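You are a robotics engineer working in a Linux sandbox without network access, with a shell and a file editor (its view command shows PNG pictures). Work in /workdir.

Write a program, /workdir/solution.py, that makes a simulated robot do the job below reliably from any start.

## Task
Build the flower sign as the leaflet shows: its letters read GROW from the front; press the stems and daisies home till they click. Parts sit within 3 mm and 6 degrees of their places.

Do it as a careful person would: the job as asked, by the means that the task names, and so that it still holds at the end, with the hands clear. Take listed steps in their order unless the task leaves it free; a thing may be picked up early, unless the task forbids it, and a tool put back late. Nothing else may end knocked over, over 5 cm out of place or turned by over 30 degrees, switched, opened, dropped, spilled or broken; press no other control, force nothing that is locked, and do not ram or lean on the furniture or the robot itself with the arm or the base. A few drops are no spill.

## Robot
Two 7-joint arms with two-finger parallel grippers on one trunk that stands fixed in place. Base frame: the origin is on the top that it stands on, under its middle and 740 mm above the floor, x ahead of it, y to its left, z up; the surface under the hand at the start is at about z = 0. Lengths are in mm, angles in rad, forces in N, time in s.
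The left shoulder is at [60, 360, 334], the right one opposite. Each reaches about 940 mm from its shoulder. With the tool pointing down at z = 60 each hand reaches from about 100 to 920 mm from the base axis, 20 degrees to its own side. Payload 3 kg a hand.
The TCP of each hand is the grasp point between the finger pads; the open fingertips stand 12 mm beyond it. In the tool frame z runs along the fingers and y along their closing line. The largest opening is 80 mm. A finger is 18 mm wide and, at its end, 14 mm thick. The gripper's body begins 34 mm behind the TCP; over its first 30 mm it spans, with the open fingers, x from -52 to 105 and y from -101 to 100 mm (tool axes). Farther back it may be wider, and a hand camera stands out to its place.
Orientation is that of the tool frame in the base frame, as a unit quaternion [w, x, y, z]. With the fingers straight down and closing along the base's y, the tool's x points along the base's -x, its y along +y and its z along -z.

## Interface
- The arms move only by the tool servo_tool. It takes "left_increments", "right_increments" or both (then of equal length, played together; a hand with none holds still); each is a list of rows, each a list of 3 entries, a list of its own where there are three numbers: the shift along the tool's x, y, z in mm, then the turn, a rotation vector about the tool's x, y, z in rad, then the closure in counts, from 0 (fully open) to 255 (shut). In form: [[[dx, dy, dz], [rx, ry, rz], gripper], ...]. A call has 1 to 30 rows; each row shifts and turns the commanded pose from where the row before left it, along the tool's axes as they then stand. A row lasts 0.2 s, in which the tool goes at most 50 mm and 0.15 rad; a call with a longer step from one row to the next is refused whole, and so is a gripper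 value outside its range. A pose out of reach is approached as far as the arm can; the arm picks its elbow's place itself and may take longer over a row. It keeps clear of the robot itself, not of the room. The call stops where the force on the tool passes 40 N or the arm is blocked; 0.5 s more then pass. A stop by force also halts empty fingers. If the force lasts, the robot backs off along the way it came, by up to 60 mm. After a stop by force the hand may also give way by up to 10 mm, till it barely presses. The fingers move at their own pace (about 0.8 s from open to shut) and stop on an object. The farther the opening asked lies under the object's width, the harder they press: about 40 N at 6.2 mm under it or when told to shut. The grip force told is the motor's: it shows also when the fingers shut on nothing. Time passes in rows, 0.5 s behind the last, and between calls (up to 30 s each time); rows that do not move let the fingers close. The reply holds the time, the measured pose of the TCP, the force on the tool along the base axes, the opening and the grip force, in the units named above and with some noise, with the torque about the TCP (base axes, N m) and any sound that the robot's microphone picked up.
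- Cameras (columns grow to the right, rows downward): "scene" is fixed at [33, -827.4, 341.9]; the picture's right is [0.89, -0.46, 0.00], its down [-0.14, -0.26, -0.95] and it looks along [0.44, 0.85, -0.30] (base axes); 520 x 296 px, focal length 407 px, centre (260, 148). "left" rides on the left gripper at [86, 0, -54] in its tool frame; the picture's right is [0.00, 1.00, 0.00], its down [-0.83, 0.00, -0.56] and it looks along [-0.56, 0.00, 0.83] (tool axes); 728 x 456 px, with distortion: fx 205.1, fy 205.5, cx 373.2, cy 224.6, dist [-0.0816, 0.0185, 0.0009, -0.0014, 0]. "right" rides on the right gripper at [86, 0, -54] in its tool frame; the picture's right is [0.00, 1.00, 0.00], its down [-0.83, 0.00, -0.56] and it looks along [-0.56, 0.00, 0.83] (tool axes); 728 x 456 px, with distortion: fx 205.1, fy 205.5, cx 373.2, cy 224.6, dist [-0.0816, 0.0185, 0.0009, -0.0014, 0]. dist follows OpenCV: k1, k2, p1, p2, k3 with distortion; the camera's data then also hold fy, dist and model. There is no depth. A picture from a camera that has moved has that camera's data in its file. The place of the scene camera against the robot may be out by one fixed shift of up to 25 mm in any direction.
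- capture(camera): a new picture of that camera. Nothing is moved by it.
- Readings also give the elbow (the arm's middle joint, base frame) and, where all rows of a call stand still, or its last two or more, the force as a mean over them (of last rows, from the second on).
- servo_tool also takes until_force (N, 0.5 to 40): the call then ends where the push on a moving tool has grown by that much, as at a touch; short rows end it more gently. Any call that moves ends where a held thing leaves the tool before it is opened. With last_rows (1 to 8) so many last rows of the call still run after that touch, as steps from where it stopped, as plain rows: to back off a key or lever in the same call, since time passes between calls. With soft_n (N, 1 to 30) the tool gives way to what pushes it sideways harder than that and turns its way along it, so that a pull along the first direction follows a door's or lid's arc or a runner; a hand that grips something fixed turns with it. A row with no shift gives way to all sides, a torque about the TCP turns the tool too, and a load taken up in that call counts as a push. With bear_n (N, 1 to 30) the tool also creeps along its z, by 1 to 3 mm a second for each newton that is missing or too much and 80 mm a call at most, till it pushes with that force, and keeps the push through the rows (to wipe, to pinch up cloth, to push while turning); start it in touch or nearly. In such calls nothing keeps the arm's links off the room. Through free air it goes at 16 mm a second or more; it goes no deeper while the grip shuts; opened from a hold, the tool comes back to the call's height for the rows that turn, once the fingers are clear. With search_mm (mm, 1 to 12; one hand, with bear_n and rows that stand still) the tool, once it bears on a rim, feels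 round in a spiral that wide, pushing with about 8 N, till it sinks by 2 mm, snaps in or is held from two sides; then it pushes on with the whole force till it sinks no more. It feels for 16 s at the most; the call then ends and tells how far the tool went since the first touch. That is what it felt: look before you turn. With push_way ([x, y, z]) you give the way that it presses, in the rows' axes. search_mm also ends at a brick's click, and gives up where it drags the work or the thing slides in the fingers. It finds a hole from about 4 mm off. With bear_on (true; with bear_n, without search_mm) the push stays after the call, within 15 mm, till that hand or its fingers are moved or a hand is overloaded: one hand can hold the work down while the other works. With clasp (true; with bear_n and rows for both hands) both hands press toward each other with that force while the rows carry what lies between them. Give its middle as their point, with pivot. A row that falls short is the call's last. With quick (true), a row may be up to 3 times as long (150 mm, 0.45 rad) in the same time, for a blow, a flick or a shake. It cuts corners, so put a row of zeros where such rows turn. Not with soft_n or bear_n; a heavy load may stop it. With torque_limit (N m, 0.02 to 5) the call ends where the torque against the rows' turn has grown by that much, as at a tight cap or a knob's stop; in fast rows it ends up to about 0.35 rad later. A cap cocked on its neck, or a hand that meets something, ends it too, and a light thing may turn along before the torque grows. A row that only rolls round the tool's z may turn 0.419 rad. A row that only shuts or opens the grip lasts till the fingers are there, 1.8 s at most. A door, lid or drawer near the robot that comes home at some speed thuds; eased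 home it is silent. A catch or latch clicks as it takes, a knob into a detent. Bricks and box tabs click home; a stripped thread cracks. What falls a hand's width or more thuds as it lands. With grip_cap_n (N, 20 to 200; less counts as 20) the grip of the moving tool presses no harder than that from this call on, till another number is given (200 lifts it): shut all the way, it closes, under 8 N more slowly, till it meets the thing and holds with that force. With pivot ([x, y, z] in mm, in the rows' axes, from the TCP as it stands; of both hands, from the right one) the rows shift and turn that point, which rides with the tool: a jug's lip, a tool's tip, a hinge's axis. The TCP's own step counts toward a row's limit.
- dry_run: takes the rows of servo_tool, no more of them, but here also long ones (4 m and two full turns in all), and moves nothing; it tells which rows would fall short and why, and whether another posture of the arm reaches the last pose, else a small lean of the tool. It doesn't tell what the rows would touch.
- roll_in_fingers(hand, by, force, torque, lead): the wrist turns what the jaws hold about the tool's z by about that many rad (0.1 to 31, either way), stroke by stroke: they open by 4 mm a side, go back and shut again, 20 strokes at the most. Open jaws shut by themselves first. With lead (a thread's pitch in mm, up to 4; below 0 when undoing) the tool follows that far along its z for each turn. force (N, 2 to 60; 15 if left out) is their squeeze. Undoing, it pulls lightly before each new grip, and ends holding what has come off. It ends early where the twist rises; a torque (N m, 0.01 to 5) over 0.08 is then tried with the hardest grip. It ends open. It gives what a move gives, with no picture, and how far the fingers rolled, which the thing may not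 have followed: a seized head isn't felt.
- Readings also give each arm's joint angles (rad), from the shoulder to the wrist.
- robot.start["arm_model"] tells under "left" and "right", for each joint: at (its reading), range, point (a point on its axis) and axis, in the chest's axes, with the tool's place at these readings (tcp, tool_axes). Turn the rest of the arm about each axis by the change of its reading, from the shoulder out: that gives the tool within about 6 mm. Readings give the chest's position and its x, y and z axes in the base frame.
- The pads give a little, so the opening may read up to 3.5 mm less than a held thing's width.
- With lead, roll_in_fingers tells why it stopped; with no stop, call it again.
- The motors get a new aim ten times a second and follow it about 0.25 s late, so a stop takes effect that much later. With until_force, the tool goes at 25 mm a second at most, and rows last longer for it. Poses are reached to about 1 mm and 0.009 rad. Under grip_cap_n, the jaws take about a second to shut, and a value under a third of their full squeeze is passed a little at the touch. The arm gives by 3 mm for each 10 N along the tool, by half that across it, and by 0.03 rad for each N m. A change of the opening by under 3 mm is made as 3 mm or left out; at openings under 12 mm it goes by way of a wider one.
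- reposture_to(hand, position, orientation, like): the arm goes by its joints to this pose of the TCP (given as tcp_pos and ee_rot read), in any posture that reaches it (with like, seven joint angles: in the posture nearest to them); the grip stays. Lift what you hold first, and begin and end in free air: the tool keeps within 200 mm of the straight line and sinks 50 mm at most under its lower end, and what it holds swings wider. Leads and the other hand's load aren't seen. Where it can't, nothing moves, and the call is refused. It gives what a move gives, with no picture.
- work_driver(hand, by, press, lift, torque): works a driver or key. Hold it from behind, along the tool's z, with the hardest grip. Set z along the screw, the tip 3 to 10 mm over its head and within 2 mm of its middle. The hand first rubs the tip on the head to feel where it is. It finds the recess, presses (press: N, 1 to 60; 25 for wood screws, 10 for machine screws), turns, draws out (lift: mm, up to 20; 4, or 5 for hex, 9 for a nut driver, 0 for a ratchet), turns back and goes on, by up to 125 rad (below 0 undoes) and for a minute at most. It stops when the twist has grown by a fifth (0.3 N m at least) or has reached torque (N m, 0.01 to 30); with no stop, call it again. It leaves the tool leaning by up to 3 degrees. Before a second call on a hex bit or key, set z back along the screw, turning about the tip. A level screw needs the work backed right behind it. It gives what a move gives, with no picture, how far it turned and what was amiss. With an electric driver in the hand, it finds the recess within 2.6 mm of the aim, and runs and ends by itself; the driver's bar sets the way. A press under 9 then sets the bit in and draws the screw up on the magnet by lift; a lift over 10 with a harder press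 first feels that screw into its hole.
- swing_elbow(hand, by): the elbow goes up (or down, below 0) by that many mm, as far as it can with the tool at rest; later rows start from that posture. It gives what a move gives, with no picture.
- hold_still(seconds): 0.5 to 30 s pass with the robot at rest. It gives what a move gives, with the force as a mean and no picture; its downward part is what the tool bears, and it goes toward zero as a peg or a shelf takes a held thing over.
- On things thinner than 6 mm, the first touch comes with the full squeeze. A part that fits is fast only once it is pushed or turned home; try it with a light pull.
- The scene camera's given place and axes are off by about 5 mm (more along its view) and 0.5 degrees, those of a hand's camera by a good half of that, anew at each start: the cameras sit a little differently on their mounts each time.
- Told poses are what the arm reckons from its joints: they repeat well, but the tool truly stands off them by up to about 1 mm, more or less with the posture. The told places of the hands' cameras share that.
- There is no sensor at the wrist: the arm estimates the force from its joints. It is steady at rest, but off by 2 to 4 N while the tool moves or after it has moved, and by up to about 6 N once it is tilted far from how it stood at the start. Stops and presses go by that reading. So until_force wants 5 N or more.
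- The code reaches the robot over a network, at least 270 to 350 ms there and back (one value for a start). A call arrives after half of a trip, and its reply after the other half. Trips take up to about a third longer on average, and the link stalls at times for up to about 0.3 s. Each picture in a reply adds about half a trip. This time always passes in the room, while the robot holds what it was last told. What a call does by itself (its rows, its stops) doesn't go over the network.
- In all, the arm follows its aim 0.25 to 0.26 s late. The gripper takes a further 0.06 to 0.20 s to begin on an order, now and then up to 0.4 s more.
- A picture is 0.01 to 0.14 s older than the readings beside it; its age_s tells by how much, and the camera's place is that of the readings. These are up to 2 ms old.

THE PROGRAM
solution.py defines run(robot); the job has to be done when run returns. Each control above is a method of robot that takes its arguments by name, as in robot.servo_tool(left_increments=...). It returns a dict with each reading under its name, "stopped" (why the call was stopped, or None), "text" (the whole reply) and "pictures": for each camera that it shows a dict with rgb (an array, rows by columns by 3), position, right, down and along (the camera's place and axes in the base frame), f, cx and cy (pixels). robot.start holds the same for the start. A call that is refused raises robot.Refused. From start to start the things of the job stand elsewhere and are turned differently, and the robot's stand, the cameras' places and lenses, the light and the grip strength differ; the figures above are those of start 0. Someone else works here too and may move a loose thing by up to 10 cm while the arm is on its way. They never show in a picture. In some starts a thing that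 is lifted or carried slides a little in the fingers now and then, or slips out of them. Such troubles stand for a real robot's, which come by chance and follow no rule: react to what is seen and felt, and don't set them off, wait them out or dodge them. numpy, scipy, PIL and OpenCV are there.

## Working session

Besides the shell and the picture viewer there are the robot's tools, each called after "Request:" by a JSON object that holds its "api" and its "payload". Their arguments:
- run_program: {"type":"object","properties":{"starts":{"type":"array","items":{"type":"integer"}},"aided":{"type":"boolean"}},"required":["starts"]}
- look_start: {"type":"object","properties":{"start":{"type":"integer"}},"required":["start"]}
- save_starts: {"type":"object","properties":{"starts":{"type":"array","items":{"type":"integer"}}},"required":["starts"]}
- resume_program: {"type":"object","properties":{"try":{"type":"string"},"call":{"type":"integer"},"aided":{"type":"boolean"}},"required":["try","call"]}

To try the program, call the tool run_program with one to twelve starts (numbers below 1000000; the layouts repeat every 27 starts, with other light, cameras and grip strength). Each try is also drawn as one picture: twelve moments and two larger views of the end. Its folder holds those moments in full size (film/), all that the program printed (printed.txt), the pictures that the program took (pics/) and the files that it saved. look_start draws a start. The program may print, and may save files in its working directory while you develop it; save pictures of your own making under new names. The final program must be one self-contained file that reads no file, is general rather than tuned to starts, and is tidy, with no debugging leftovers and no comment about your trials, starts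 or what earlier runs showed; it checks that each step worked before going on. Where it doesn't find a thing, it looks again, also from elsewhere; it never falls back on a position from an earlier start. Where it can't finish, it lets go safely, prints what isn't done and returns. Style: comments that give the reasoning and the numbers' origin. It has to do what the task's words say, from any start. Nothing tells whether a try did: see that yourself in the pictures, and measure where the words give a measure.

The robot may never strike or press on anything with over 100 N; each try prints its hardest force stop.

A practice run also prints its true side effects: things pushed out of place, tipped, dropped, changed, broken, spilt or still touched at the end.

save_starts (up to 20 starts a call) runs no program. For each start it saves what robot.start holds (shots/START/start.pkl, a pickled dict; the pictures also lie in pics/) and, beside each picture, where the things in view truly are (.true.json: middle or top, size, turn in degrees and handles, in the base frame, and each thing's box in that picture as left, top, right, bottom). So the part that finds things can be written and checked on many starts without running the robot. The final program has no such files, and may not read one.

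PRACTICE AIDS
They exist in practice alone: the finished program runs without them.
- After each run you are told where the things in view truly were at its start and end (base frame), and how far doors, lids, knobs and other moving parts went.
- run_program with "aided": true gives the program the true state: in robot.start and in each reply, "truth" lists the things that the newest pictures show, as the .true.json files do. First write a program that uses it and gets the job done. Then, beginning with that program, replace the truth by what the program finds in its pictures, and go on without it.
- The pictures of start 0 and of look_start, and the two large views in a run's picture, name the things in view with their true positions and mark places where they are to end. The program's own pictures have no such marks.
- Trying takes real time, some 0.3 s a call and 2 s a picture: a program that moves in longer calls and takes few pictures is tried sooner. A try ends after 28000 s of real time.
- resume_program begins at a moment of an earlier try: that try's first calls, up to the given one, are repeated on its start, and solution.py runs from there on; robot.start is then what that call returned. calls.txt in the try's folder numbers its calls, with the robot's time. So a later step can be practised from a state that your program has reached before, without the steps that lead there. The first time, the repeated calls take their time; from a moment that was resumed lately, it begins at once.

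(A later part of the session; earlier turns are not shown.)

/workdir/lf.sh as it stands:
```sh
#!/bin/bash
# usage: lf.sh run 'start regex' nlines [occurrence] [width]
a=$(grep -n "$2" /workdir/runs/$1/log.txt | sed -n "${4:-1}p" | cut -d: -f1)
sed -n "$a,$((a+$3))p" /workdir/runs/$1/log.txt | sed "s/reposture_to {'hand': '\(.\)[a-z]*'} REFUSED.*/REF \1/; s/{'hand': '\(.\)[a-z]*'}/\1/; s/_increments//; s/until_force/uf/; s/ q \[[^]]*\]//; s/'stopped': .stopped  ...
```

```bash
cd /workdir; ./lf.sh 031_start119 'OVERVIEW' 400 | grep -v "^#[0-9]* view\|repos\|^refit plinth" | cut -c1-200 | awk 'NR<=150'
```

```text
OVERVIEW 71s missing [] bare 210 cam [array([-0.4, -4. , -3. , 0.3, 0. , 0.1]), array([-2.2, -1.2, -4.6, 0.1, -0.2, 0. ])]
INSPECT G
way 2 stops 2s
inspected G [0.45 0.38 0.49 0.45 0.53 0.47 0.51 0.45] err [-0.1 0.8 0.1] tilt 0.8/2 dyaw -0.1
INSPECT R
way 4 stops 2s
inspected R [0.6 0.44] err [0.5 0.6 0.1] tilt 0.2/0 dyaw 0.1
ORDER ['G', 'R', 'O', 'W'] 3s
=== TAKE G r-12 cost 1.2 real 524
station 0.8 opening +9 [ 1.09 1.06 0.14 0.99 0.01 0.92 -0.65]
#54 187.8 servo {'right': 1} [ 151.3 -54.8 1025.1] F [-4.6 -0.8 1.5] w 27.3 0.0 
way 3 stops 2s
refit G m 0.72 n 88 moved [ 0.3 -0.1 0. ] err [0.2 0.7 0.1] tilt 1.2/2 dyaw -0.5
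#64 207.3 servo {'right': 2, 'uf': 12} [359.2 401.9 111.8] F [-1.7 -1.8 1.4] w 27.3 0.0 
refit G m 0.75 n 89 moved [-0.2 0. 0.1] err [-0. 0.7 0.2] tilt 1.4/2 dyaw -0.4
#67 211.0 servo {'right': 2, 'uf': 12} [359.2 401.6 87.8] F [-0.7 -2.1 1.2] w 27.3 0.0 
refit G m 0.73 n 92 moved [ 0.2 -0.8 0.1] err [ 0.2 -0.1 0.3] tilt 1.6/2 dyaw -0.0
#70 214.4 servo {'right': 1} [359.2 401.6 87.7] F [-0.7 -2.1 1.2] w 17.8 24.0 
#71 216.4 servo {'right': 5} [358.9 402.7 131.9] F [-0.4 -1.8 0.9] w 0.0 16.7 {'stopped': 'stopped in row 5 (right hand): the held thing left the tool; the commanded pose
PRINT Setback: the G slipped out of the fingers
#72 217.9 servo {'right': 1} [359.1 402.7 131.9] F [-0.5 -1.8 0.9] w 27.0 0.1 
#73 219.2 servo {'right': 2} [359.1 402.7 131.9] F [-0.4 -1.8 0.8] w 27.0 0.0 
refit letter holder m 0.65 n 265 moved [ 0.1 0.6 -0. ] err [-0.2 0.4 -0.5] tilt 0.0/0 dyaw 179.7
refit flower holder m 0.00 n 0 moved [0. 0. 0.] no truth
refit leaflet m 0.44 n 357 moved [ 0.8 0.1 -0. ] err [0.7 1.3 0. ] tilt 0.0/0 dyaw 0.3
refit R m 0.54 n 218 moved [-1.3 0.8 -0. ] err [-0.7 1.4 0.1] tilt 0.3/0 dyaw -0.3
refit O m 0.40 n 197 moved [0.2 1.2 0. ] err [-0.8 1.7 0. ] tilt 0.4/2 dyaw -0.5
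refit W m 0.38 n 266 moved [ 0.6 1.3 -0. ] err [-0.3 1.6 0.1] tilt 0.2/0 dyaw 179.6
refit long stem m 0.00 n 0 moved [0. 0. 0.] err [ 0.7 -0.1 -0.5] tilt 0.2/0
refit short stem m 0.00 n 0 moved [0. 0. 0.] err [-0.1 -0.3 0. ] tilt 0.2/0
refit pot for the long stem m 0.00 n 0 moved [0. 0. 0.] err [-1. 0.1 0. ] tilt 0.4/0
refit pot for the short stem m 0.00 n 0 moved [0. 0. 0.] err [0.1 0.3 0. ] tilt 0.3/0
refit white daisy m 0.00 n 0 moved [0. 0. 0.] err [0.1 0. 0.2] tilt 0.1/0
refit purple daisy m 0.00 n 0 moved [0. 0. 0.] err [-0.1 -0.2 0.2] tilt 0.1/0
find G m 0.39 n 335 1.4s [375. 404. 9.] err [ 1.9 2.3 -12.9] tilt 89.9/108 dyaw 0.6
seat G m 0.01 n 246 [ 0.1 -0.1 0. 0.1 0.1 0. ] True
INSPECT G
find G m 0.39 n 195 0.7s [371. 407. 9.] err [ -0.7 1.3 -13. ] tilt 90.0/108 dyaw -7.0
find G m 0.49 n 383 1.6s [374. 403. 32.] err [-0.4 0.4 0.2] tilt 108.2/108 dyaw -0.1
inspected G [0.51 0.41 0.22 0.22 0.14 0.14 0.15 0.17 0.08 0.07 0.15 0.13] err [-0.4 0.4 0.2] tilt 108.2/108 dyaw -0.1
ORDER ['R', 'O', 'W', 'G'] 31s
=== TAKE R r0 cost 0.6 real 681
station 0.6 opening +9 [ 0.96 1.21 0.64 0.78 -0.63 1.29 -0.38]
refit R m 0.58 n 105 moved [-1.4 0.7 0. ] err [-0.9 1.2 0.1] tilt 0.1/0 dyaw -0.8
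#91 288.4 servo {'right': 4, 'uf': 12} [290.3 389.1 111.9] F [-0.2 -2.1 0.7] w 27.0 0.0 
refit R m 0.65 n 85 moved [ 0.3 -0.3 0.1] err [-0.6 0.9 0.2] tilt 0.3/0 dyaw -0.3
#94 292.0 servo {'right': 2, 'uf': 12} [290.1 389. 86.8] F [-0.1 -1.9 1.1] w 27.0 0.1 
refit R m 0.67 n 87 moved [-0.1 -0.2 0.1] err [-0.7 0.7 0.3] tilt 0.5/0 dyaw -0.1
#97 295.2 servo {'right': 1} [290.1 389. 87. ] F [-0.2 -1.9 1.1] w 17.8 23.6 
#98 297.3 servo {'right': 6} [321. 391.7 132.1] F [-1.1 -1.5 -0.4] w 17.8 24.6 
=== PUT R seat
station 0.1 opening +9 [ 0.47 0.27 0.72 2.38 -0.32 0.59 -0.14]
hold R True m [0.66 0.66] foot moved [-0.4 -0.3 -0.1] pitch -0.2 err [-0.2 0.3 0.3] tilt 0.2/1 dyaw 0.3
#104 306.3 servo {'right': 3, 'uf': 12} [239.6 111.8 114.3] F [-0.6 -1.7 1.5] w 17.8 24.0 
hold R True m [0.63 0.64] foot moved [-0.3 -0.2 -0.1] pitch -0.2 err [-0.3 0.3 0.7] tilt 0.2/1 dyaw -0.3
#107 309.3 servo {'right': 1, 'uf': 12} [239.8 110.5 107.8] F [ 0.3 -1.4 0.4] w 17.8 24.5 
#108 313.3 servo {'right': 16, 'uf': 6} [240.1 111.2 96.8] F [-0.1 -0.1 1.5] w 17.8 23.6 
DIP R x -0.05 y 0.30 z 3.4 of 11.0 free 
#109 314.8 servo {'right': 5, 'uf': 10} [240.6 111.3 94.1] F [-0.3 -0.8 1.6] w 17.8 24.1 {'stopped': "stopped in row 4 (right hand): the force on the tool changed by as m
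PRESS 10 z 0.7 
hold R True m [0.59 0.59] foot moved [ 0.1 -0.1 -0.1] pitch -0.0 err [0.4 0.5 0.6] tilt 0.4/1 dyaw -0.1
#112 317.9 servo {'right': 1} [240.6 111.3 94.1] F [-0.2 -1.8 1.5] w 27.8 0.1 
#113 319.7 servo {'right': 5} [239.1 110.8 139.1] F [-0.5 -1.2 0. ] w 27.8 0.1 
REVIEW ['R']
seat R m 0.49 n 85 [ 0. -0.1 0.3 -0.2 0.2 -0.2] True
=== DONE
=== TAKE O l24 cost 1.6 real 788
station 1.2 opening +9 [-1.79 -0.66 1.23 2.9 1.12 1.17 0.25]
#116 323.7 servo {'left': 1} [ 375.9 404.7 1024.5] F [-2.6 -2.5 0.3] w 27.3 0.0 
refit O m 0.34 n 115 moved [ 0.4 -0.6 -0. ] err [-0.6 -0.1 0. ] tilt 0.8/2 dyaw 0.2
#124 339.3 servo {'left': 3, 'uf': 12} [270. 482.2 112.2] F [-1.6 0.5 2.2] w 27.3 0.0 
refit O m 0.53 n 99 moved [0.5 0.6 0.1] err [-0.1 0.5 0.1] tilt 1.1/2 dyaw -0.1
#127 342.9 servo {'left': 2, 'uf': 12} [269.6 482.2 87. ] F [-0.1 -0.4 1.5] w 27.3 0.1 
refit O m 0.56 n 101 moved [ 0. -0.4 0.1] err [-0.1 0.1 0.2] tilt 1.2/2 dyaw -0.2
#130 346.1 servo {'left': 1} [269.4 482. 86.8] F [-1.1 0.2 0.7] w 17.8 23.8 
#131 347.9 servo {'left': 6} [278. 486.8 131.6] F [-1.9 -0.9 0.7] w 0.0 16.7 {'stopped': 'stopped in row 5 (left hand): the held thing left the tool; the commanded pose i
PRINT Setback: the O slipped out of the fingers
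#132 349.5 servo {'left': 1} [278.1 486.8 131.6] F [-2.2 -0.8 0.7] w 27.0 0.1 
#133 350.8 servo {'left': 2} [294.3 496.4 132.6] F [-1.6 -0.2 -0.5] w 27.0 0.0 
refit letter holder m 0.53 n 327 moved [ 0.5 0.2 -0. ] err [ 0.1 0. -0.5] tilt 0.0/0 dyaw 179.7
refit flower holder m 0.00 n 0 moved [0. 0. 0.] no truth
refit leaflet m 0.47 n 261 moved [ 1.1 -1.6 -0. ] err [ 1. -0.3 0. ] tilt 0.0/0 dyaw 0.6
refit G m 0.51 n 423 moved [ 0.8 -0.7 -0.3] err [ 0.5 -0.3 -0.1] tilt 108.7/108 dyaw -0.2
refit W m 0.40 n 308 moved [ 0.9 -0.4 -0. ] err [-0.1 -0.1 0.1] tilt 0.1/0 dyaw 179.8
refit long stem m 0.00 n 0 moved [0. 0. 0.] err [ 0.7 -0.1 -0.5] tilt 0.2/0
refit short stem m 0.00 n 0 moved [0. 0. 0.] no truth
refit pot for the long stem m 0.54 n 160 moved [ 0.9 -2.3 0. ] err [-0.1 -2.2 0. ] tilt 0.5/0
refit pot for the short stem m 0.00 n 0 moved [0. 0. 0.] err [0.1 0.3 0. ] tilt 0.3/0
refit white daisy m 0.00 n 0 moved [0. 0. 0.] err [0.1 0. 0.2] tilt 0.1/0
refit purple daisy m 0.17 n 21 moved [ 1.3 -2.3 0. ] err [ 1.2 -2.5 0.2] tilt 0.1/0
find O m 0.51 n 240 0.3s [269. 482. 21.] err [-0. -0.1 -0. ] tilt 0.3/2 dyaw -179.8
seat O m 0.03 n 100 [ 0. -0.7 0.6 0.1 -0. -0. ] True
ORDER ['O', 'W', 'G'] 12s
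=== TAKE O l-24 cost 1.6 real 876
station 1.2 opening +9 [-1.82 -0.71 1.26 2.9 1.16 1.22 -2.91]
refit O m 0.36 n 142 moved [-0.4 0.5 0. ] err [-0.4 0.4 -0. ] tilt 0.6/2 dyaw 179.3
#148 393.1 servo {'left': 3, 'uf': 12} [268.8 482.5 112.1] F [-1. -0.7 1.8] w 27.0 0.0 
refit O m 0.59 n 99 moved [0.7 0.4 0.1] err [0.3 0.7 0.1] tilt 0.9/2 dyaw -179.9
#151 396.7 servo {'left': 2, 'uf': 12} [268.5 483.5 87.7] F [-1.2 -0.3 0.6] w 27.0 0.2 
refit O m 0.58 n 105 moved [-0.3 0.6 0.1] err [-0. 1.3 0.2] tilt 1.1/2 dyaw -179.3
#154 399.8 servo {'left': 1} [268.4 483.5 87.7] F [-1.1 0. 0.5] w 17.8 24.5 
#155 401.8 servo {'left': 6} [295.5 497. 131.5] F [-1.4 -0.8 -0.4] w 17.8 23.6 
=== PUT O seat
station 0.4 opening +9 [-0.75 0.37 1.89 2.52 -0.52 1.22 -3.18]
hold O True m [0.59 0.61] foot moved [-0.6 -0.1 0. ] pitch -0.3 err [ 0.2 -1.4 0.5] tilt 0.3/1 dyaw -0.1
#164 419.2 servo {'left': 6, 'uf': 12} [240.2 40.9 114.7] F [ 0.6 -0.6 0.9] w 17.8 24.1 
hold O True m [0.54 0.55] foot moved [-0.4 -0.1 -0. ] pitch -0.2 err [ 0.6 -1.4 0.4] tilt 0.3/0 dyaw -0.0
#167 422.1 servo {'left': 1, 'uf': 12} [240. 41.2 108.7] F [ 0. -1. 0.9] w 17.8 24.1 
#168 426.2 servo {'left': 16, 'uf': 6} [240.7 40.9 99. ] F [ 0.3 -1.4 1.2] w 17.8 23.9 
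DIP O x 0.40 y 0.46 z 4.6 of 11.0 free 
#169 428.1 servo {'left': 6, 'uf': 10} [240.6 40.7 94.7] F [ 0.5 -1. 0.4] w 17.8 24.2 {'stopped': "stopped in row 6 (left hand): the force on the tool changed by as much 
PRESS 10 z 0.2 
hold O True m [0.53 0.56] foot moved [-0.4 -0.1 0.1] pitch -0.1 err [ 0.5 -1.5 0.3] tilt 0.3/1 dyaw 0.4
#172 431.2 servo {'left': 1} [240.7 40.7 94.7] F [0.4 0. 0.5] w 27.8 0.1 
#173 433.6 servo {'left': 8} [238.7 42.6 199.4] F [ 0.3 -1.6 0.3] w 27.8 0.1 
REVIEW ['O']
seat O m 0.66 n 101 [ 0.3 -0.3 0.3 -0.2 1.5 0.2] True
=== DONE
=== TAKE W l0 cost 0.8 real 1002
station 0.7 opening +9 [-1.45 -0.59 1.27 2.93 1. 0.68 -2.47]
#176 436.9 servo {'left': 1} [238.6 42.5 199.4] F [ 0.5 -1.4 0.3] w 27.8 0.0 
refit W m 0.44 n 120 moved [0.8 0.2 0.1] err [-0.1 0.5 0.2] tilt 0.2/0 dyaw 179.8
#183 448.7 servo {'left': 3, 'uf': 12} [339.2 494.3 92.7] F [0.3 0.2 2.5] w 27.8 0.0 
refit W m 0.47 n 102 moved [0.1 0.5 0.1] err [-0.1 1.1 0.3] tilt 0.1/0 dyaw 179.7
#186 452.5 servo {'left': 2, 'uf': 12} [338.8 493.6 67. ] F [-0.7 -0.6 1.2] w 27.8 0.0 
refit W m 0.46 n 91 moved [-0.2 -0.2 0.1] err [-0.3 0.9 0.4] tilt 0.2/0 dyaw 179.7
#189 455.8 servo {'left': 1} [338.7 493.7 66.9] F [-0.1 -0.9 1.3] w 17.8 24.6 
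#190 457.8 servo {'left': 6} [337.9 493.3 132.5] F [ 0.6 -0.4 -1.8] w 17.8 23.7 
=== PUT W seat
station 0.1 opening +9 [-0.07 -0.21 1.25 2.6 0.33 0.63 -0.67]
hold W True m [0.53 0.53] foot moved [-0. 0. -0.2] pitch 0.3 err [0.8 0.5 1.4] tilt 0.4/0 dyaw 0.4
#197 472.2 servo {'left': 6, 'uf': 12} [240. -33.4 93.7] F [-0.2 -0.9 0.8] w 17.8 23.5 
hold W True m [0.53 0.56] foot moved [ 0.4 0. -0.2] pitch 0.5 err [ 0.9 -0. 1.5] tilt 0.2/0 dyaw 0.0
#200 475.1 servo {'left': 1, 'uf': 12} [240.4 -33.6 88.3] F [ 0.1 -0.6 0.4] w 17.8 23.7 
#201 477.9 servo {'left': 16, 'uf': 6} [241.1 -33.4 83.6] F [0.4 1.3 1. ] w 17.8 23.9 {'stopped': "stopped in row 10 (left hand): the force on the tool changed by as much
DIP W x 0.14 y 0.55 z 9.9 of 11.0 stop 
#202 479.2 servo {'left': 2} [240.6 -33.8 89.3] F [-0.3 0.6 -2.5] w 17.8 23.9 
#203 480.2 servo {'left': 1, 'uf': 12} [240.5 -33.8 87.9] F [ 0.5 0.2 -0.3] w 17.8 23.6 
#204 482.4 servo {'left': 16, 'uf': 6} [240.3 -34.8 84.5] F [0. 0.9 0.1] w 17.8 24.0 {'stopped': "stopped in row 7 (left hand): the force on the tool changed by as much a
DIP W x -0.94 y -0.31 z 10.8 of 11.0 stop 
#205 483.6 servo {'left': 2} [240. -34.6 89.4] F [ 1.1 -0.6 -0.4] w 17.8 23.7 
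#206 484.7 servo {'left': 1, 'uf': 12} [240.9 -32.4 87.9] F [ 0.2 -1.4 0.6] w 17.8 24.0 
#207 488.7 servo {'left': 16, 'uf': 6} [240.5 -33. 76.8] F [-1. -0.8 0.3] w 17.8 24.3 
DIP W x 0.92 y 0.21 z 3.1 of 11.0 free 
#208 490.3 servo {'left': 5, 'uf': 10} [240.6 -32.8 74.3] F [ 0.3 -0.2 2.9] w 17.8 24.0 {'stopped': "stopped in row 4 (left hand): the force on the tool changed by as muc
PRESS 10 z 0.6 
hold W True m [0.52 0.54] foot moved [ 0.3 -0. -0.2] pitch 0.6 err [0.5 0.3 1. ] tilt 0.4/0 dyaw 0.0
#211 493.4 servo {'left': 1} [240.5 -32.8 74.3] F [ 0.4 -0.4 2.6] w 27.8 0.0 
#212 495.8 servo {'left': 8} [241. -32.4 178.1] F [0.1 0.2 0.5] w 27.8 0.1 
REVIEW ['W']
```

```bash
cd /workdir; ./lf.sh 031_start119 'REVIEW ..W' 200 | grep -v "^#[0-9]* view\|repos\|^refit plinth\|m 0.00 n 0" | cut -c1-200 | head -70
```

```text
REVIEW ['W']
seat W m 0.61 n 129 [-0.8 0.3 0.7 0. -0.3 0. ] True
=== DONE
=== TAKE G lw70 cost 9.6 RELAY real 1142
station 0.6 opening +9 [-1.28 0.17 0.96 2.86 -0.68 0.2 -2.58]
#217 510.8 servo {'left': 1} [403.3 409.4 75.4] F [-0.5 1. 0.3] w 66.7 0.1 
refit G m 0.54 n 198 moved [ 0.8 -0.2 0.4] err [0.4 0.3 0.6] tilt 107.8/108 dyaw 0.1
#221 514.7 servo {'left': 2, 'uf': 12} [404.1 409.1 55.5] F [-1.1 -0.1 1.3] w 66.7 0.1 
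refit G m 0.51 n 195 moved [ 0. -0.1 0.1] err [0.4 0.2 0.7] tilt 107.8/108 dyaw 0.0
#224 518.5 servo {'left': 2, 'uf': 12} [403.8 409.3 30.6] F [0. 0.1 1.2] w 66.7 0.1 
refit G m 0.47 n 201 moved [-0.2 0.1 0. ] err [0.2 0.3 0.7] tilt 107.9/108 dyaw -0.1
#227 522.0 servo {'left': 1} [403.9 408.8 31. ] F [-0.7 1.1 1.7] w 57.5 24.0 
#228 523.9 servo {'left': 5} [403.8 409.4 75.4] F [-0.5 -0.7 -0.7] w 57.5 23.7 
=== PUT G ('spot', None, array([360., 80., 9.]))
station 1.2 opening +9 [ 0.29 0.23 0.31 2.59 -1.46 0.26 -1.15]
way 3 stops 2s
hold G True m [0.51 0.52] foot moved [ 0.1 0. -0.4] pitch -0.2 err [-0.1 0.1 1.5] tilt 90.2/90 dyaw 0.2
#235 540.2 servo {'left': 4, 'uf': 12} [389.5 80. 26.9] F [-2.2 -1.2 1.6] w 57.5 24.2 
hold G True m [0.53 0.54] foot moved [ 0.1 0. -0.4] pitch -0.1 err [ 0.3 -0.1 1.4] tilt 90.1/90 dyaw 0.8
#238 544.3 servo {'left': 8, 'uf': 7} [389.6 79.6 17.3] F [-1.9 -1.1 1.6] w 57.5 23.8 {'stopped': "stopped in row 7 (left hand): the force on the tool changed by as much 
#239 545.5 servo {'left': 1} [389.7 79.6 17.2] F [-1.9 -1.1 1.7] w 67.5 0.1 
#240 547.6 servo {'left': 6} [388.9 80.8 82. ] F [-1.6 -1.1 -0.4] w 67.5 0.1 
=== DONE
refit letter holder m 0.61 n 461 moved [ 0.1 0.1 -0. ] no truth
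refit leaflet m 0.43 n 349 moved [13.2 -2.8 0. ] err [ 2. -2.2 0. ] tilt 0.0/0 dyaw 0.5
refit pot for the long stem m 0.63 n 176 moved [-0.3 -0.2 0. ] err [-1.3 -0.1 0. ] tilt 0.5/0
refit pot for the short stem m 0.60 n 72 moved [ 1.8 -2.5 0. ] err [ 2. -2.1 0.1] tilt 0.5/0
refit white daisy m 0.64 n 135 moved [ 0.4 -1.1 -0.1] err [ 0.5 -1. 0.1] tilt 0.4/0
refit purple daisy m 0.46 n 202 moved [ 0.6 -0.7 -0.1] err [ 0.4 -0.9 0.1] tilt 0.2/0
find G m 0.54 n 390 1.1s [361. 79. 9.] err [ 0.2 -0.7 -0.5] tilt 90.6/90 dyaw -0.0
seat G m 0.01 n 239 [ 0. 0.1 -0.1 0. 0.2 179. ] False
INSPECT G
find G m 0.56 n 207 0.6s [361. 80. 9.] err [-0.3 -0.4 0.2] tilt 89.7/90 dyaw -0.4
find G m 0.54 n 382 1.0s [361. 80. 9.] err [-0.2 -0.6 -0.2] tilt 90.3/90 dyaw -0.3
inspected G [0.6 0.45 0.14 0.16 0.21 0.12 0.18 0.17 0.16 0.17 0.18 0.18] err [-0.2 -0.6 -0.2] tilt 90.3/90 dyaw -0.3
=== TAKE G lw-90 cost 10.2 RELAY real 1268
station 1.1 opening +9 [-0.17 0.31 0.77 2.6 -0.59 0.37 1.13]
#253 578.7 servo {'left': 1} [343.4 30.4 122. ] F [-0.6 -0.3 1.3] w 67.5 0.0 
refit G m 0.49 n 185 moved [0.4 0.3 0.1] err [ 0.2 -0.3 -0.1] tilt 90.3/90 dyaw -0.4
#258 586.3 servo {'left': 3, 'uf': 12} [380.9 79.3 38.7] F [ 0.3 -1.1 2. ] w 67.5 0.0 
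refit G m 0.41 n 177 moved [ 0.1 -0.1 -0. ] err [ 0.3 -0.5 -0.1] tilt 90.5/90 dyaw -0.7
#261 590.0 servo {'left': 2, 'uf': 12} [381.7 79.6 13.9] F [-0.2 -0.8 2. ] w 67.5 0.0 
refit G m 0.32 n 173 moved [-0.3 -0. 0.2] err [ 0. -0.5 0.1] tilt 90.3/90 dyaw -0.4
#264 593.5 servo {'left': 1} [381.6 79.6 14. ] F [-0.2 -0.8 2. ] w 57.5 24.2 
#265 595.5 servo {'left': 6} [380.6 80.7 78.2] F [-0.3 -1.1 -1.2] w 57.5 23.8 
=== PUT G ('spot', None, array([360., 80., 9.]))
station 0.9 opening +9 [-0.14 0.29 0.75 2.61 -0.57 0.37 1.13]
hold G True m [0.45 0.46] foot moved [-0.1 -0. -0.7] pitch -0.1 err [ 0. -0.3 0.6] tilt 89.8/89 dyaw 0.1
#270 602.1 servo {'left': 4, 'uf': 12} [380.6 79.8 23.2] F [0.3 0.3 0. ] w 57.5 24.0 
hold G True m [0.42 0.44] foot moved [-0.1 -0. -0.8] pitch 0.0 err [ 1. -0.2 0.9] tilt 90.4/90 dyaw 0.1
#273 606.1 servo {'left': 8, 'uf': 7} [381.1 79.8 13.9] F [-1.2 0.5 1.1] w 57.5 23.9 {'stopped': "stopped in row 7 (left hand): the force on the tool changed by as much a
#274 607.3 servo {'left': 1} [381. 79.8 13.9] F [-1.6 0.3 0.9] w 67.5 0.0 
#275 609.4 servo {'left': 6} [379.9 80.3 79. ] F [-0.4 -0.9 -0.3] w 67.5 0.0 
=== DONE
refit letter holder m 0.63 n 465 moved [-0. -0. -0.] no truth
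refit flower holder m 0.49 n 165 moved [ 0.2 -0.3 0. ] err [-0.4 -0.5 -0. ] tilt 0.0/0 dyaw -0.5
refit leaflet m 0.48 n 307 moved [13.4 -2.7 0. ] err [ 2.3 -2.1 0. ] tilt 0.0/0 dyaw 0.5
refit long stem m 0.70 n 160 moved [ 0.8 -1.3 0. ] err [ 1.5 -1.4 -0.5] tilt 0.1/0
refit short stem m 0.65 n 99 moved [ 0.6 -1. 0. ] no truth
refit pot for the long stem m 0.62 n 271 moved [ 0.2 -0.6 0.1] err [-0.8 -0.4 0.1] tilt 0.6/0
refit pot for the short stem m 0.56 n 105 moved [ 1. -1.6 0. ] err [ 1.1 -1.3 0.1] tilt 0.4/0
refit white daisy m 0.66 n 190 moved [ 0.7 -1. -0.1] err [ 0.7 -1. 0.1] tilt 0.5/0
refit purple daisy m 0.47 n 201 moved [ 0.4 -1. -0.1] err [ 0.3 -1.2 0.1] tilt 0.1/0
find G m 0.54 n 395 1.1s [361. 79. 9.] err [ 0.8 -1.2 -0.2] tilt 90.3/90 dyaw 0.6
seat G m 0.01 n 235 [ 0. 0.2 -0.1 0. 0.2 179. ] False
INSPECT G
find G m 0.56 n 209 0.6s [361. 79. 9.] err [ 0.6 -0.5 0.2] tilt 89.7/90 dyaw 0.6
find G m 0.53 n 380 0.9s [361. 79. 9.] err [ 0.5 -0.5 -0.1] tilt 90.2/90 dyaw 0.6
inspected G [0.6 0.43 0.23 0.23 0.28 0.27 0.13 0.08 0.17 0.17 0.17 0.17] err [ 0.5 -0.5 -0.1] tilt 90.2/90 dyaw 0.6
=== TAKE G lw-90 cost 10.2 RELAY real 1360
```

```bash
cd /workdir; ./lf.sh 031_start115 'OVERVIEW' 600 | grep -v "^#[0-9]* view\|repos\|^refit plinth\|m 0.00 n 0\|refit \(leaflet\|flower\|pot\|long\|short\|white\|purple\|letter h\|[GRO] \)" | cut -c1-190 | head -90
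```

```text
OVERVIEW 81s missing [] bare 273 cam [array([-0.6, 0.3, 2.9, -0.2, 0.1, 0.3]), array([-0.6, 0.5, -4.1, -0.2, -0.3, -0.1])]
INSPECT G
inspected G [0.61 0.54 0.63 0.56 0.62 0.56 0.6 0.54] err [-0.4 -0.1 0. ] tilt 1.3/2 dyaw -0.4
INSPECT R
inspected R [0.47 0.36] err [-0.5 -0.3 0.1] tilt 0.3/0 dyaw -1.3
ORDER ['W', 'O', 'R', 'G'] 19s
=== TAKE W l30@ cost 2.4 real 604
station 0.7 opening +9 [ 0.8 0.55 -1.75 2.76 1. 1.23 0.13]
#53 200.9 servo {'left': 1} [302.3 462.9 167.1] F [-1.2 0.2 -0.5] w 27.2 0.2 
refit W m 0.52 n 165 moved [0.1 0.7 0.1] err [-0. -0.1 0.1] tilt 0.1/0 dyaw -0.4
#59 214.1 servo {'left': 2, 'uf': 12} [259.1 583.3 111.9] F [-0.2 0.4 -0.9] w 27.2 0.1 
refit W m 0.46 n 169 moved [-0.1 0.1 0.1] err [-0.1 -0. 0.2] tilt 0.1/0 dyaw -0.4
#62 217.8 servo {'left': 2, 'uf': 12} [258.7 583. 85.4] F [-1.6 0.8 0.1] w 27.2 0.0 
refit W m 0.44 n 172 moved [-0.2 0.3 0.1] err [-0.3 0.3 0.4] tilt 0.4/0 dyaw -0.5
#65 220.7 servo {'left': 1} [258.6 582.9 85.4] F [-1.5 0.5 0. ] w 17.6 30.1 
#66 222.5 servo {'left': 5} [258.5 582.6 130.8] F [ 0. 0.7 -1.8] w 17.6 29.9 
=== PUT W seat
station 0.9 opening +9 [ 1.7 -0.41 -1.07 2.87 -1.02 1.07 -0.37]
PRINT Setback: the W slipped out of the fingers
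find W m 0.42 n 352 1.2s [684. 459. 38.] err [ 8.5 -1.2 7.4] tilt 90.4/80 dyaw -65.4
seat W m 0.03 n 280 [-0. -0.1 0.1 0. -0. -0. ] True
INSPECT W
find W m 0.33 n 149 0.8s [613. 449. 26.] err [ 0.1 -4.3 1.7] tilt 79.4/80 dyaw -52.7
find W m 0.25 n 312 1.4s [614. 463. 37.] err [1.7 4.3 7.5] tilt 90.0/80 dyaw -66.4
inspected W [0.2 0.17 0.13 0.19 0.18 0.18 0.14 0.13 0.19 0.14 0.16 0.12] err [1.7 4.3 7.5] tilt 90.0/80 dyaw -66.4
ORDER ['W', 'O', 'R', 'G'] 17s
=== TAKE W l55 cost 2.0 real 726
station 0.9 opening +9 [-0.28 0.84 0.21 1.34 -0.23 1.6 -3.21]
#87 282.7 servo {'left': 1} [660.2 461.2 122.3] F [-0.4 1.4 -0.6] w 27.0 0.0 
refit W m 0.25 n 137 moved [ 3.2 -4.1 0.1] err [4.9 0.1 7.6] tilt 89.9/80 dyaw -101.2
#91 288.3 servo {'left': 5, 'uf': 12} [662.7 458.2 62.6] F [-0.1 0.1 0. ] w 27.0 0.0 
refit W m 0.37 n 169 moved [-6.6 -1.1 -0.4] err [-1.6 -1. 7.2] tilt 90.4/80 dyaw -9.6
#94 292.4 servo {'left': 2, 'uf': 12} [659.7 458.4 46.2] F [-0.6 1.1 2.6] w 27.0 0.0 {'stopped': "stopped in row 2 (left hand): the force on the tool changed by as much a
PRINT Setback: the left hand ended 10 mm from its aim (stopped in row 2 (left hand): the force on the tool changed by as much as was asked; the commanded pose now lies on
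ORDER ['W', 'O', 'R', 'G'] 21s
=== TAKE W l55 cost 2.2 real 789
station 1.0 opening +9 [ 0.09 0.86 -0.35 1.34 0.21 1.61 -3.28]
#95 315.3 servo {'left': 7} [659. 461.2 122.3] F [-0.1 0. -0.4] w 27.0 0.0 
refit W m 0.30 n 124 moved [4.6 1.3 0.2] err [5. 0.3 7.4] tilt 90.0/80 dyaw -89.5
#101 323.8 servo {'left': 4, 'uf': 12} [660.5 459.2 62.4] F [-0.2 -0.2 0.2] w 27.0 0.0 
refit W m 0.35 n 174 moved [-4. -0.9 -0.5] err [ 1. -0.6 7. ] tilt 90.7/80 dyaw -36.2
#104 327.5 servo {'left': 2, 'uf': 12} [659.8 458.5 45. ] F [0.2 0.3 2.4] w 27.0 0.0 {'stopped': "stopped in row 2 (left hand): the force on the tool changed by as much a
PRINT Setback: the left hand ended 9 mm from its aim (stopped in row 2 (left hand): the force on the tool changed by as much as was asked; the commanded pose now lies on 
ORDER ['W', 'O', 'R', 'G'] 18s
=== TAKE W l60@ cost 2.8 real 852
station 1.0 opening +9 [-0.68 1.03 0.8 1.3 -0.6 1.63 -2.85]
#105 348.1 servo {'left': 7} [655.7 458.6 122.3] F [ 0.5 0.1 -0.5] w 27.0 0.1 
refit W m 0.40 n 128 moved [2.3 0.7 0.1] err [5.2 0.1 7. ] tilt 90.6/80 dyaw 28.8
#113 359.6 servo {'left': 3, 'uf': 12} [678. 461.7 90.7] F [-0.8 0.1 0.5] w 27.0 0.2 
refit W m 0.46 n 149 moved [-0.3 -0.2 -0.1] err [ 4.9 -0.1 7. ] tilt 90.7/80 dyaw 50.3
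#116 363.2 servo {'left': 2, 'uf': 12} [677.7 462.6 65.2] F [-1.1 -1.8 0.4] w 27.0 0.0 
refit W m 0.43 n 168 moved [-0.6 -0.2 0.1] err [ 4.3 -0.3 7.1] tilt 90.4/80 dyaw 62.7
#119 366.1 servo {'left': 1} [677.6 462.4 65.3] F [-1.1 -1.9 0.5] w 17.5 29.3 
#120 368.0 servo {'left': 5} [676.5 461. 111.3] F [-0.6 0.4 0.4] w 0.0 23.3 {'stopped': 'stopped in row 5 (left hand): the held thing left the tool; the commanded pose is
PRINT Setback: the W slipped out of the fingers
#121 369.4 servo {'left': 1} [676.6 461. 111.2] F [-0.7 0.4 0.3] w 27.0 0.1 
#122 370.6 servo {'left': 2} [675.8 462. 111.2] F [-1.2 0.3 0.2] w 27.0 0.0 
find W m 0.16 n 159 1.0s [709. 396. 37.] err [ 8.2 -10.1 28.5] tilt 90.0/90 dyaw 152.4
seat W m 0.02 n 85 [-0.2 -0.1 0.1 0.1 -0.1 -0. ] True
find W m 0.35 n 370 1.4s [648. 432. 9.] err [ 1.5 -0.5 -0.7] tilt 91.2/90 dyaw -0.7
seat W m 0.02 n 155 [-0.1 -0. 0.1 0. -0. -0. ] True
INSPECT W
find W m 0.20 n 156 0.9s [685. 433. 21.] err [ 6.8 5.2 44. ] tilt 0.1/90 dyaw 11.6
find W m 0.34 n 322 1.3s [646. 433. 10.] err [0.1 0.4 0.2] tilt 91.0/90 dyaw 179.5
inspected W [0.38 0.14 0.15 0.14 0.12 0.12 0.13 0.12 0.11 0.14 0.09 0.17] err [0.1 0.4 0.2] tilt 91.0/90 dyaw 179.5
PRINT Setback: no way was found to bring the G and the R and the O and the W into place
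find G m 0.66 n 246 0.3s [301. 468. 21.] err [-0.6 -1. 0. ] tilt 0.6/2 dyaw -0.1
seat G m 0.01 n 284 [ 0. 0.2 -0. 0. 0.1 179. ] False
find R m 0.53 n 205 0.1s [235. 445. 21.] err [-1. -0.9 0. ] tilt 0.7/0 dyaw -0.4
seat R m 0.02 n 266 [-0.1 -0.2 0.1 -0. -0.1 -0.1] True
find O m 0.53 n 313 0.1s [203. 534. 21.] err [ 0.5 -0.1 0. ] tilt 0.6/2 dyaw 0.0
seat O m 0.01 n 301 [-0. 0. 0.1 -0. -0. -0.1] True
find W m 0.14 n 103 0.5s [650. 614. 9.] err [-47. 212.2 -0. ] tilt 90.0/90 dyaw -45.9
seat W m 0.02 n 285 [-0.1 0. 0.1 -0. 0. -0. ] True
find W m 0.15 n 326 1.0s [679. 453. 9.] err [ 1.4 -6.7 0.1] tilt 90.0/90 dyaw 99.0
seat W m 0.02 n 49 [-0. 0. 0. -0. -0. -0.] True
find W m 0.13 n 333 1.1s [672. 450. -9.] err [-10.9 -6.7 -5. ] tilt 66.3/90 dyaw 107.0
seat W m 0.02 n 47 [ 0. 0. -0. -0. 0. 0.] True
#165 486.6 servo {'left': 1} [150.3 720.3 386.4] F [ 0.1 1.5 -1.2] w 80.0 0.2 
find W m 0.18 n 358 2.5s [644. 432. 37.] err [ -6.5 -12. 28.4] tilt 90.1/90 dyaw 92.0
seat W m 0.02 n 769 [ 0.1 0.1 0.2 -0.1 -0.2 0.1] True
find W m 0.08 n 467 1.5s [514. 449. 21.] err [-163.8 21.4 43.9] tilt 0.2/90 dyaw 136.8
seat W m 0.02 n 695 [ 0.1 0.6 0.3 -0.6 -0. -0.1] True
PRINT Setback: the W was not found
find W m 0.37 n 332 1.4s [647. 433. 9.] err [ 0.5 0.1 -0.3] tilt 90.5/90 dyaw 179.5
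seat W m 0.02 n 177 [ 0. 0.2 0.1 -0.1 -0. -0. ] True
INSPECT G
inspected G [0.63 0.52 0.62 0.52 0.64 0.56 0.62 0.54] err [-0.3 -0.2 0. ] tilt 1.1/2 dyaw -0.4
INSPECT R
inspected R [0.49 0.37] err [-0.9 -0.2 0.1] tilt 0.4/0 dyaw -1.1
```

```bash
cd /workdir; ls; wc -l src/*.py; cat build.sh; cat dev.py
```

```text
C.pkl
__pycache__
bd.py
build.sh
cal0.pkl
cal0.py
cols.pkl
core.py
data.py
dev.py
devlog.py
e1.py
e10.py
e11.py
e2.py
e3.py
e3lib.py
e4.py
e5.py
e6.py
e7.py
e8.py
e9.py
ed.py
ep028.pkl
ep_eval.py
ep_make.py
ev.sh
geo.py
guard.pkl
guard2.pkl
gx.npy
kin.py
layouts.pkl
lf.sh
lg.sh
lib0.py
lq.sh
mk.sh
mklay.py
mont.py
ms.py
o1.txt
o2.txt
p.py
p_focus.py
p_guard.py
p_len.py
p_v1.py
pics
pl.sh
r1.pkl
r2.pkl
res.pkl
rp.py
runs
shots
sl.sh
solution.py
src
src_bak1
src_bak2
src_bak3
src_bak4
start0
t1.py
t10.py
t11.py
t12.py
t13.py
t14.py
t15.py
t16.py
t17.py
t18.py
t19.py
t2.py
t20.py
t21.py
t22.py
t23.py
t24.py
t25.py
t26.py
t27.py
t28.py
t29.py
t3.py
t30.py
t31.py
t32.py
t33.py
t34.py
t35.py
t36.py
t37.py
t38.py
t39.py
t4.py
t40.py
t41.py
t42.py
t43.py
t44.py
t45.py
t46.py
t47.py
t48.py
t49.py
t5.py
t50.py
t51.py
t52.py
t53.py
t54.py
t55.py
t56.py
t57.py
t58.py
t6.py
t60.py
t61.py
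t62.py
t63.py
t64.py
t65.py
t66.py
t67.py
t7.py
t8.py
t9.py
t_dbg.py
t_guard.py
t_guard2.py
t_guard3.py
t_guard4.py
t_guard5.py
t_ik.py
t_legs.py
t_ov.py
t_plan.py
t_reach.py
t_ref.py
tab.py
tab2.py
truthkit.py
v
w1.pkl
w2.pkl
    92 src/10_poses.py
    96 src/20_kinematics.py
   145 src/30_room.py
   115 src/35_shapes.py
   232 src/40_kit.py
   150 src/50_reach.py
   116 src/60_arm.py
   160 src/65_view.py
   157 src/70_fit.py
    76 src/72_search.py
   209 src/75_sight.py
   251 src/78_plan.py
   161 src/80_job.py
   217 src/85_build.py
  2177 total
#!/bin/bash
# usage: build.sh [tail files]
cd /workdir; cat src/[0-9]*.py "$@" > solution.py; python3 -m py_compile solution.py && wc -l solution.py
# ---- development hooks ----
import pickle, time, json, os, traceback
np.set_printoptions(precision=2,suppress=True,linewidth=220)
_LOG=open('log.txt','w'); _T0=time.time()
def log(*a): _print(*a,file=_LOG,flush=True)
_print=print
def print(*a): _print(*a); log('PRINT',*a)
class Spy:
    def __init__(s,r): s._r=r; s.start=r.start; s.Refused=r.Refused; s.n=0; s.clock=0; s.truth=r.start.get('truth'); s.npic=0; s.last=None
    def __getattr__(s,name):
        f=getattr(s._r,name)
        def g(**kw):
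            s.n+=1
            short={k:(len(v) if 'increments' in k else v) for k,v in kw.items() if k not in('position','orientation','like','push_way')}
            try: d=f(**kw)
            except s.Refused as e:
                log('  #%d'%s.n,name,short,'REFUSED',str(e)[:300],'like',np.array(kw.get('like',[]))); raise
            s.clock=d.get('clock',s.clock)
            if 'truth' in d: s.truth=d['truth']
            side=kw.get('hand') or ('left' if 'left_increments' in kw else 'right')
            if name=='capture': s.last=d['pictures'][kw['camera']]; return d
            if name=='hold_still' and not d.get('heard'): return d
            extra={k:(v[:250] if isinstance(v,str) else v) for k,v in d.items() if not k.startswith(('left_','right_','chest','text','truth','pictures','clock','head','stopped in','stops so')) and 'joints allow' not in k and v is not None}
            if name=='dry_run': log('  #%d'%s.n,'dry',side[0],extra or 'ok'); return d
            q=np.array(d[side+'_joint angles'])
            log('  #%d %.1f'%(s.n,s.clock),name[:5],short,np.array(d[side+'_tcp_pos']),'F',np.array(d[side+'_contact_force']),'w',d[side+'_grip_width'],d[side+'_grasp_force'],'q',q,('dq %.2f'%np.abs(q-kw['like']).max() if 'like' in kw else ''),extra or '')
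            return d
        return g
NAMES={'G':'gee letter','R':'ar letter','O':'oh letter','W':'double-u letter','plinth':'sign plinth'}
def tname(p): return NAMES.get(p.name) or {'pot':'little pot','daisy':'daisy head'}.get(getattr(p,'kind',''),p.name)
def centre(p): return np.array([0,0,14.]) if 'flower holder' in p.name else np.array([0,0,133.]) if p.name=='leaflet' else np.array([0,0,9.25]) if 'daisy' in p.name else p.solids[0,:3,3]
B=None
def err(p,pose):
    if pose is None or not B.robot.truth: return ''
    c=apply(pose,centre(p)); L=[t for t in B.robot.truth if t['name']==tname(p)]
    if not L: return 'no truth'
    t=min(L,key=lambda t:norm(t['centre']-c)); dy=(np.degrees(heading(pose))-t['yaw']+180)%360-180
    return 'err %s tilt %.1f/%s'%(np.round(c-t['centre'],1),np.degrees(np.arccos(min(1,pose[2,2]))),t['tilt'])+(' dyaw %.1f'%dy if getattr(p,'kind','letter')=='letter' else '')
def wrap(cls,name,after=None,before=None):
    old=getattr(cls,name)
    def new(self,*a,**k):
        if before: before(self,*a,**k)
        t=time.process_time(); r=old(self,*a,**k)
        if after: after(self,r,time.process_time()-t,*a,**k)
        return r
    setattr(cls,name,new)
def _look(b,v,t,arm):
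    R=b.robot; n=R.npic; R.npic+=1
    st=dict(side=arm.side,pic=R.last,truth=R.truth,arms={s:dict(pose=a.pose,posture=a.posture,opening=a.opening,part=a.part and a.part.name,hold=a.hold,gripped=a.gripped,mount=a.mount,camera_error=a.camera_error,cast=a.cast) for s,a in b.arms.items()},
            poses={t.name:t.pose for t in b.kit.things},fitted=[p.name for p in b.kit.parts if p.fitted])
    pickle.dump(st,open('view%03d.pkl'%n,'wb')); log('  #%d view%03d'%(R.n,n),arm.side)
wrap(Scout,'look',_look)
wrap(Sight,'refit',lambda s,r,t,th,views:log('   refit',th.name,'m %.2f n %d'%(r.match,r.length),'moved',np.round(apply(r.pose,th.shape.middle)-th.middle(),1),err(th,r.pose)))
wrap(Sight,'find',lambda s,r,t,th,*a:log('   find',th.name,'m %.2f n %d %.1fs'%(r.match,r.length,t),r.pose is not None and r.pose[:3,3].round(),err(th,r.pose)))
wrap(Sight,'from_here',lambda s,r,t,th,v:log('   here',th.name,'m %.2f'%_FITS[-1],np.round(twist_of(inv(th.pose)@r)*[1,1,1,57,57,57],2)))
wrap(Sight,'fit_at_seat',lambda s,r,t,p,v:log('   seat',p.name,'m %.2f n %d'%(r.match,r.length),np.round(twist_of(inv(s.kit.plinth.pose@p.seat)@r.pose)*[1,1,1,57,57,57],1),s.is_seated(p,r.pose)))
_H=[None]; _FITS=[]; _fit=fit
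def fit(*a,**k):
    r=_fit(*a,**k); _FITS.append(r.match); return r
def _mh0(s,arm,v): _H[0]=arm.gripped; _FITS.clear()
def _mh(s,r,t,arm,v):
    d=twist_of(arm.hold@inv(_H[0]))*[1,1,1,57,57,57]; log('   hold',arm.part.name,r,'m',np.round(_FITS[:6],2),'foot moved',np.round(arm.hold[:3,3]-_H[0][:3,3],1),'pitch %.1f'%d[4],err(arm.part,arm.pose@arm.hold))
wrap(Sight,'measure_hold',_mh,_mh0)
wrap(Scout,'inspect',lambda s,r,t,p:log('   inspected',p.name,np.round(_FITS[:12],2),err(p,p.pose)),lambda s,p:(log('INSPECT',p.name),_FITS.clear()))
wrap(Scout,'review',lambda s,r,t,*a:r and log('DOUBTED',[p.name for p in r]),lambda s,ps,v:log('REVIEW',[p.name for p in ps] if len(ps)<2 else len(ps)))
wrap(Scout,'get_overview',lambda s,r,t:log('OVERVIEW %.0fs'%t,'missing',[p.name for p in s.kit.things if p.pose is None],'bare',len(s.planner.bare_table),'cam',[np.round(twist_of(a.camera_error)*[1,1,1,57,57,57],1) for a in s.arms.values()]))
wrap(Planner,'stops',lambda s,r,t,a,p:t>2 and log('   way %d stops %.0fs'%(len(r),t)))
wrap(Planner,'opening',lambda s,r,t,side,p,g,st:log('   station %.1f opening +%.0f'%(st.cost,r-g.width),st.posture))
wrap(Planner,'order',lambda s,r,t,ps:log('ORDER',[p.name for p in r],'%.0fs'%t))
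def desc(t): return '%s%s%.0f%s cost %.1f'%(t.side[0],'w' if t.grasp.width>50 else '',np.degrees(np.arcsin(t.grasp.pose[2,0])),'@' if abs(t.grasp.pose[0,3])>9 else '',t.cost)
wrap(Builder,'take_up',None,lambda s,p,t:log('=== TAKE',p.name,desc(t),'' if t.spot.is_seat else 'RELAY','real %.0f'%(time.time()-_T0)))
wrap(Builder,'put_down',lambda s,r,t,a,spot:log('=== DONE'),lambda s,a,spot:log('=== PUT',a.part.name,'seat' if spot.is_seat else ('spot',spot.base and spot.base.name,spot.pose[:3,3])))
_W=[None]
wrap(Builder,'aim_for',lambda s,r,t,*a:_W.__setitem__(0,r))
_move=Arm.move
def _mv(self,*poses,**k):
    r=_move(self,*poses,**k)
    if k.get('until_force')==6:
        d=apply(self.pose,self.hold[:3,3])-apply(_W[0],self.hold[:3,3]); y=self.pose[:3,1]*[1,1,0]; x=np.cross(y,-Z)
        log('DIP',self.part.name,'x %.2f y %.2f z %.1f'%(d@x,d@y,d[2]),'of',self.part.entry,'stop' if r['stopped'] else 'free',r.get('heard') or '')
    if k.get('until_force') in (10,20,22,34): log('PRESS',k['until_force'],'z %.1f'%(self.pose[2,3]-_W[0][2,3]),r.get('heard') or '')
    return r
Arm.move=_mv
_init=Builder.__init__
def _bi(self,robot):
    global B
    B=self; _init(self,robot)
Builder.__init__=_bi
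_run=run
def run(robot):
    robot=Spy(robot); pickle.dump(robot.start,open('start.pkl','wb'))
    try: _run(robot)
    except Exception: log(traceback.format_exc()); raise
    log('END real %.0f cpu %.0f clock %.0f calls %d pics %d'%(time.time()-_T0,time.process_time(),robot.clock,robot.n,robot.npic))
```

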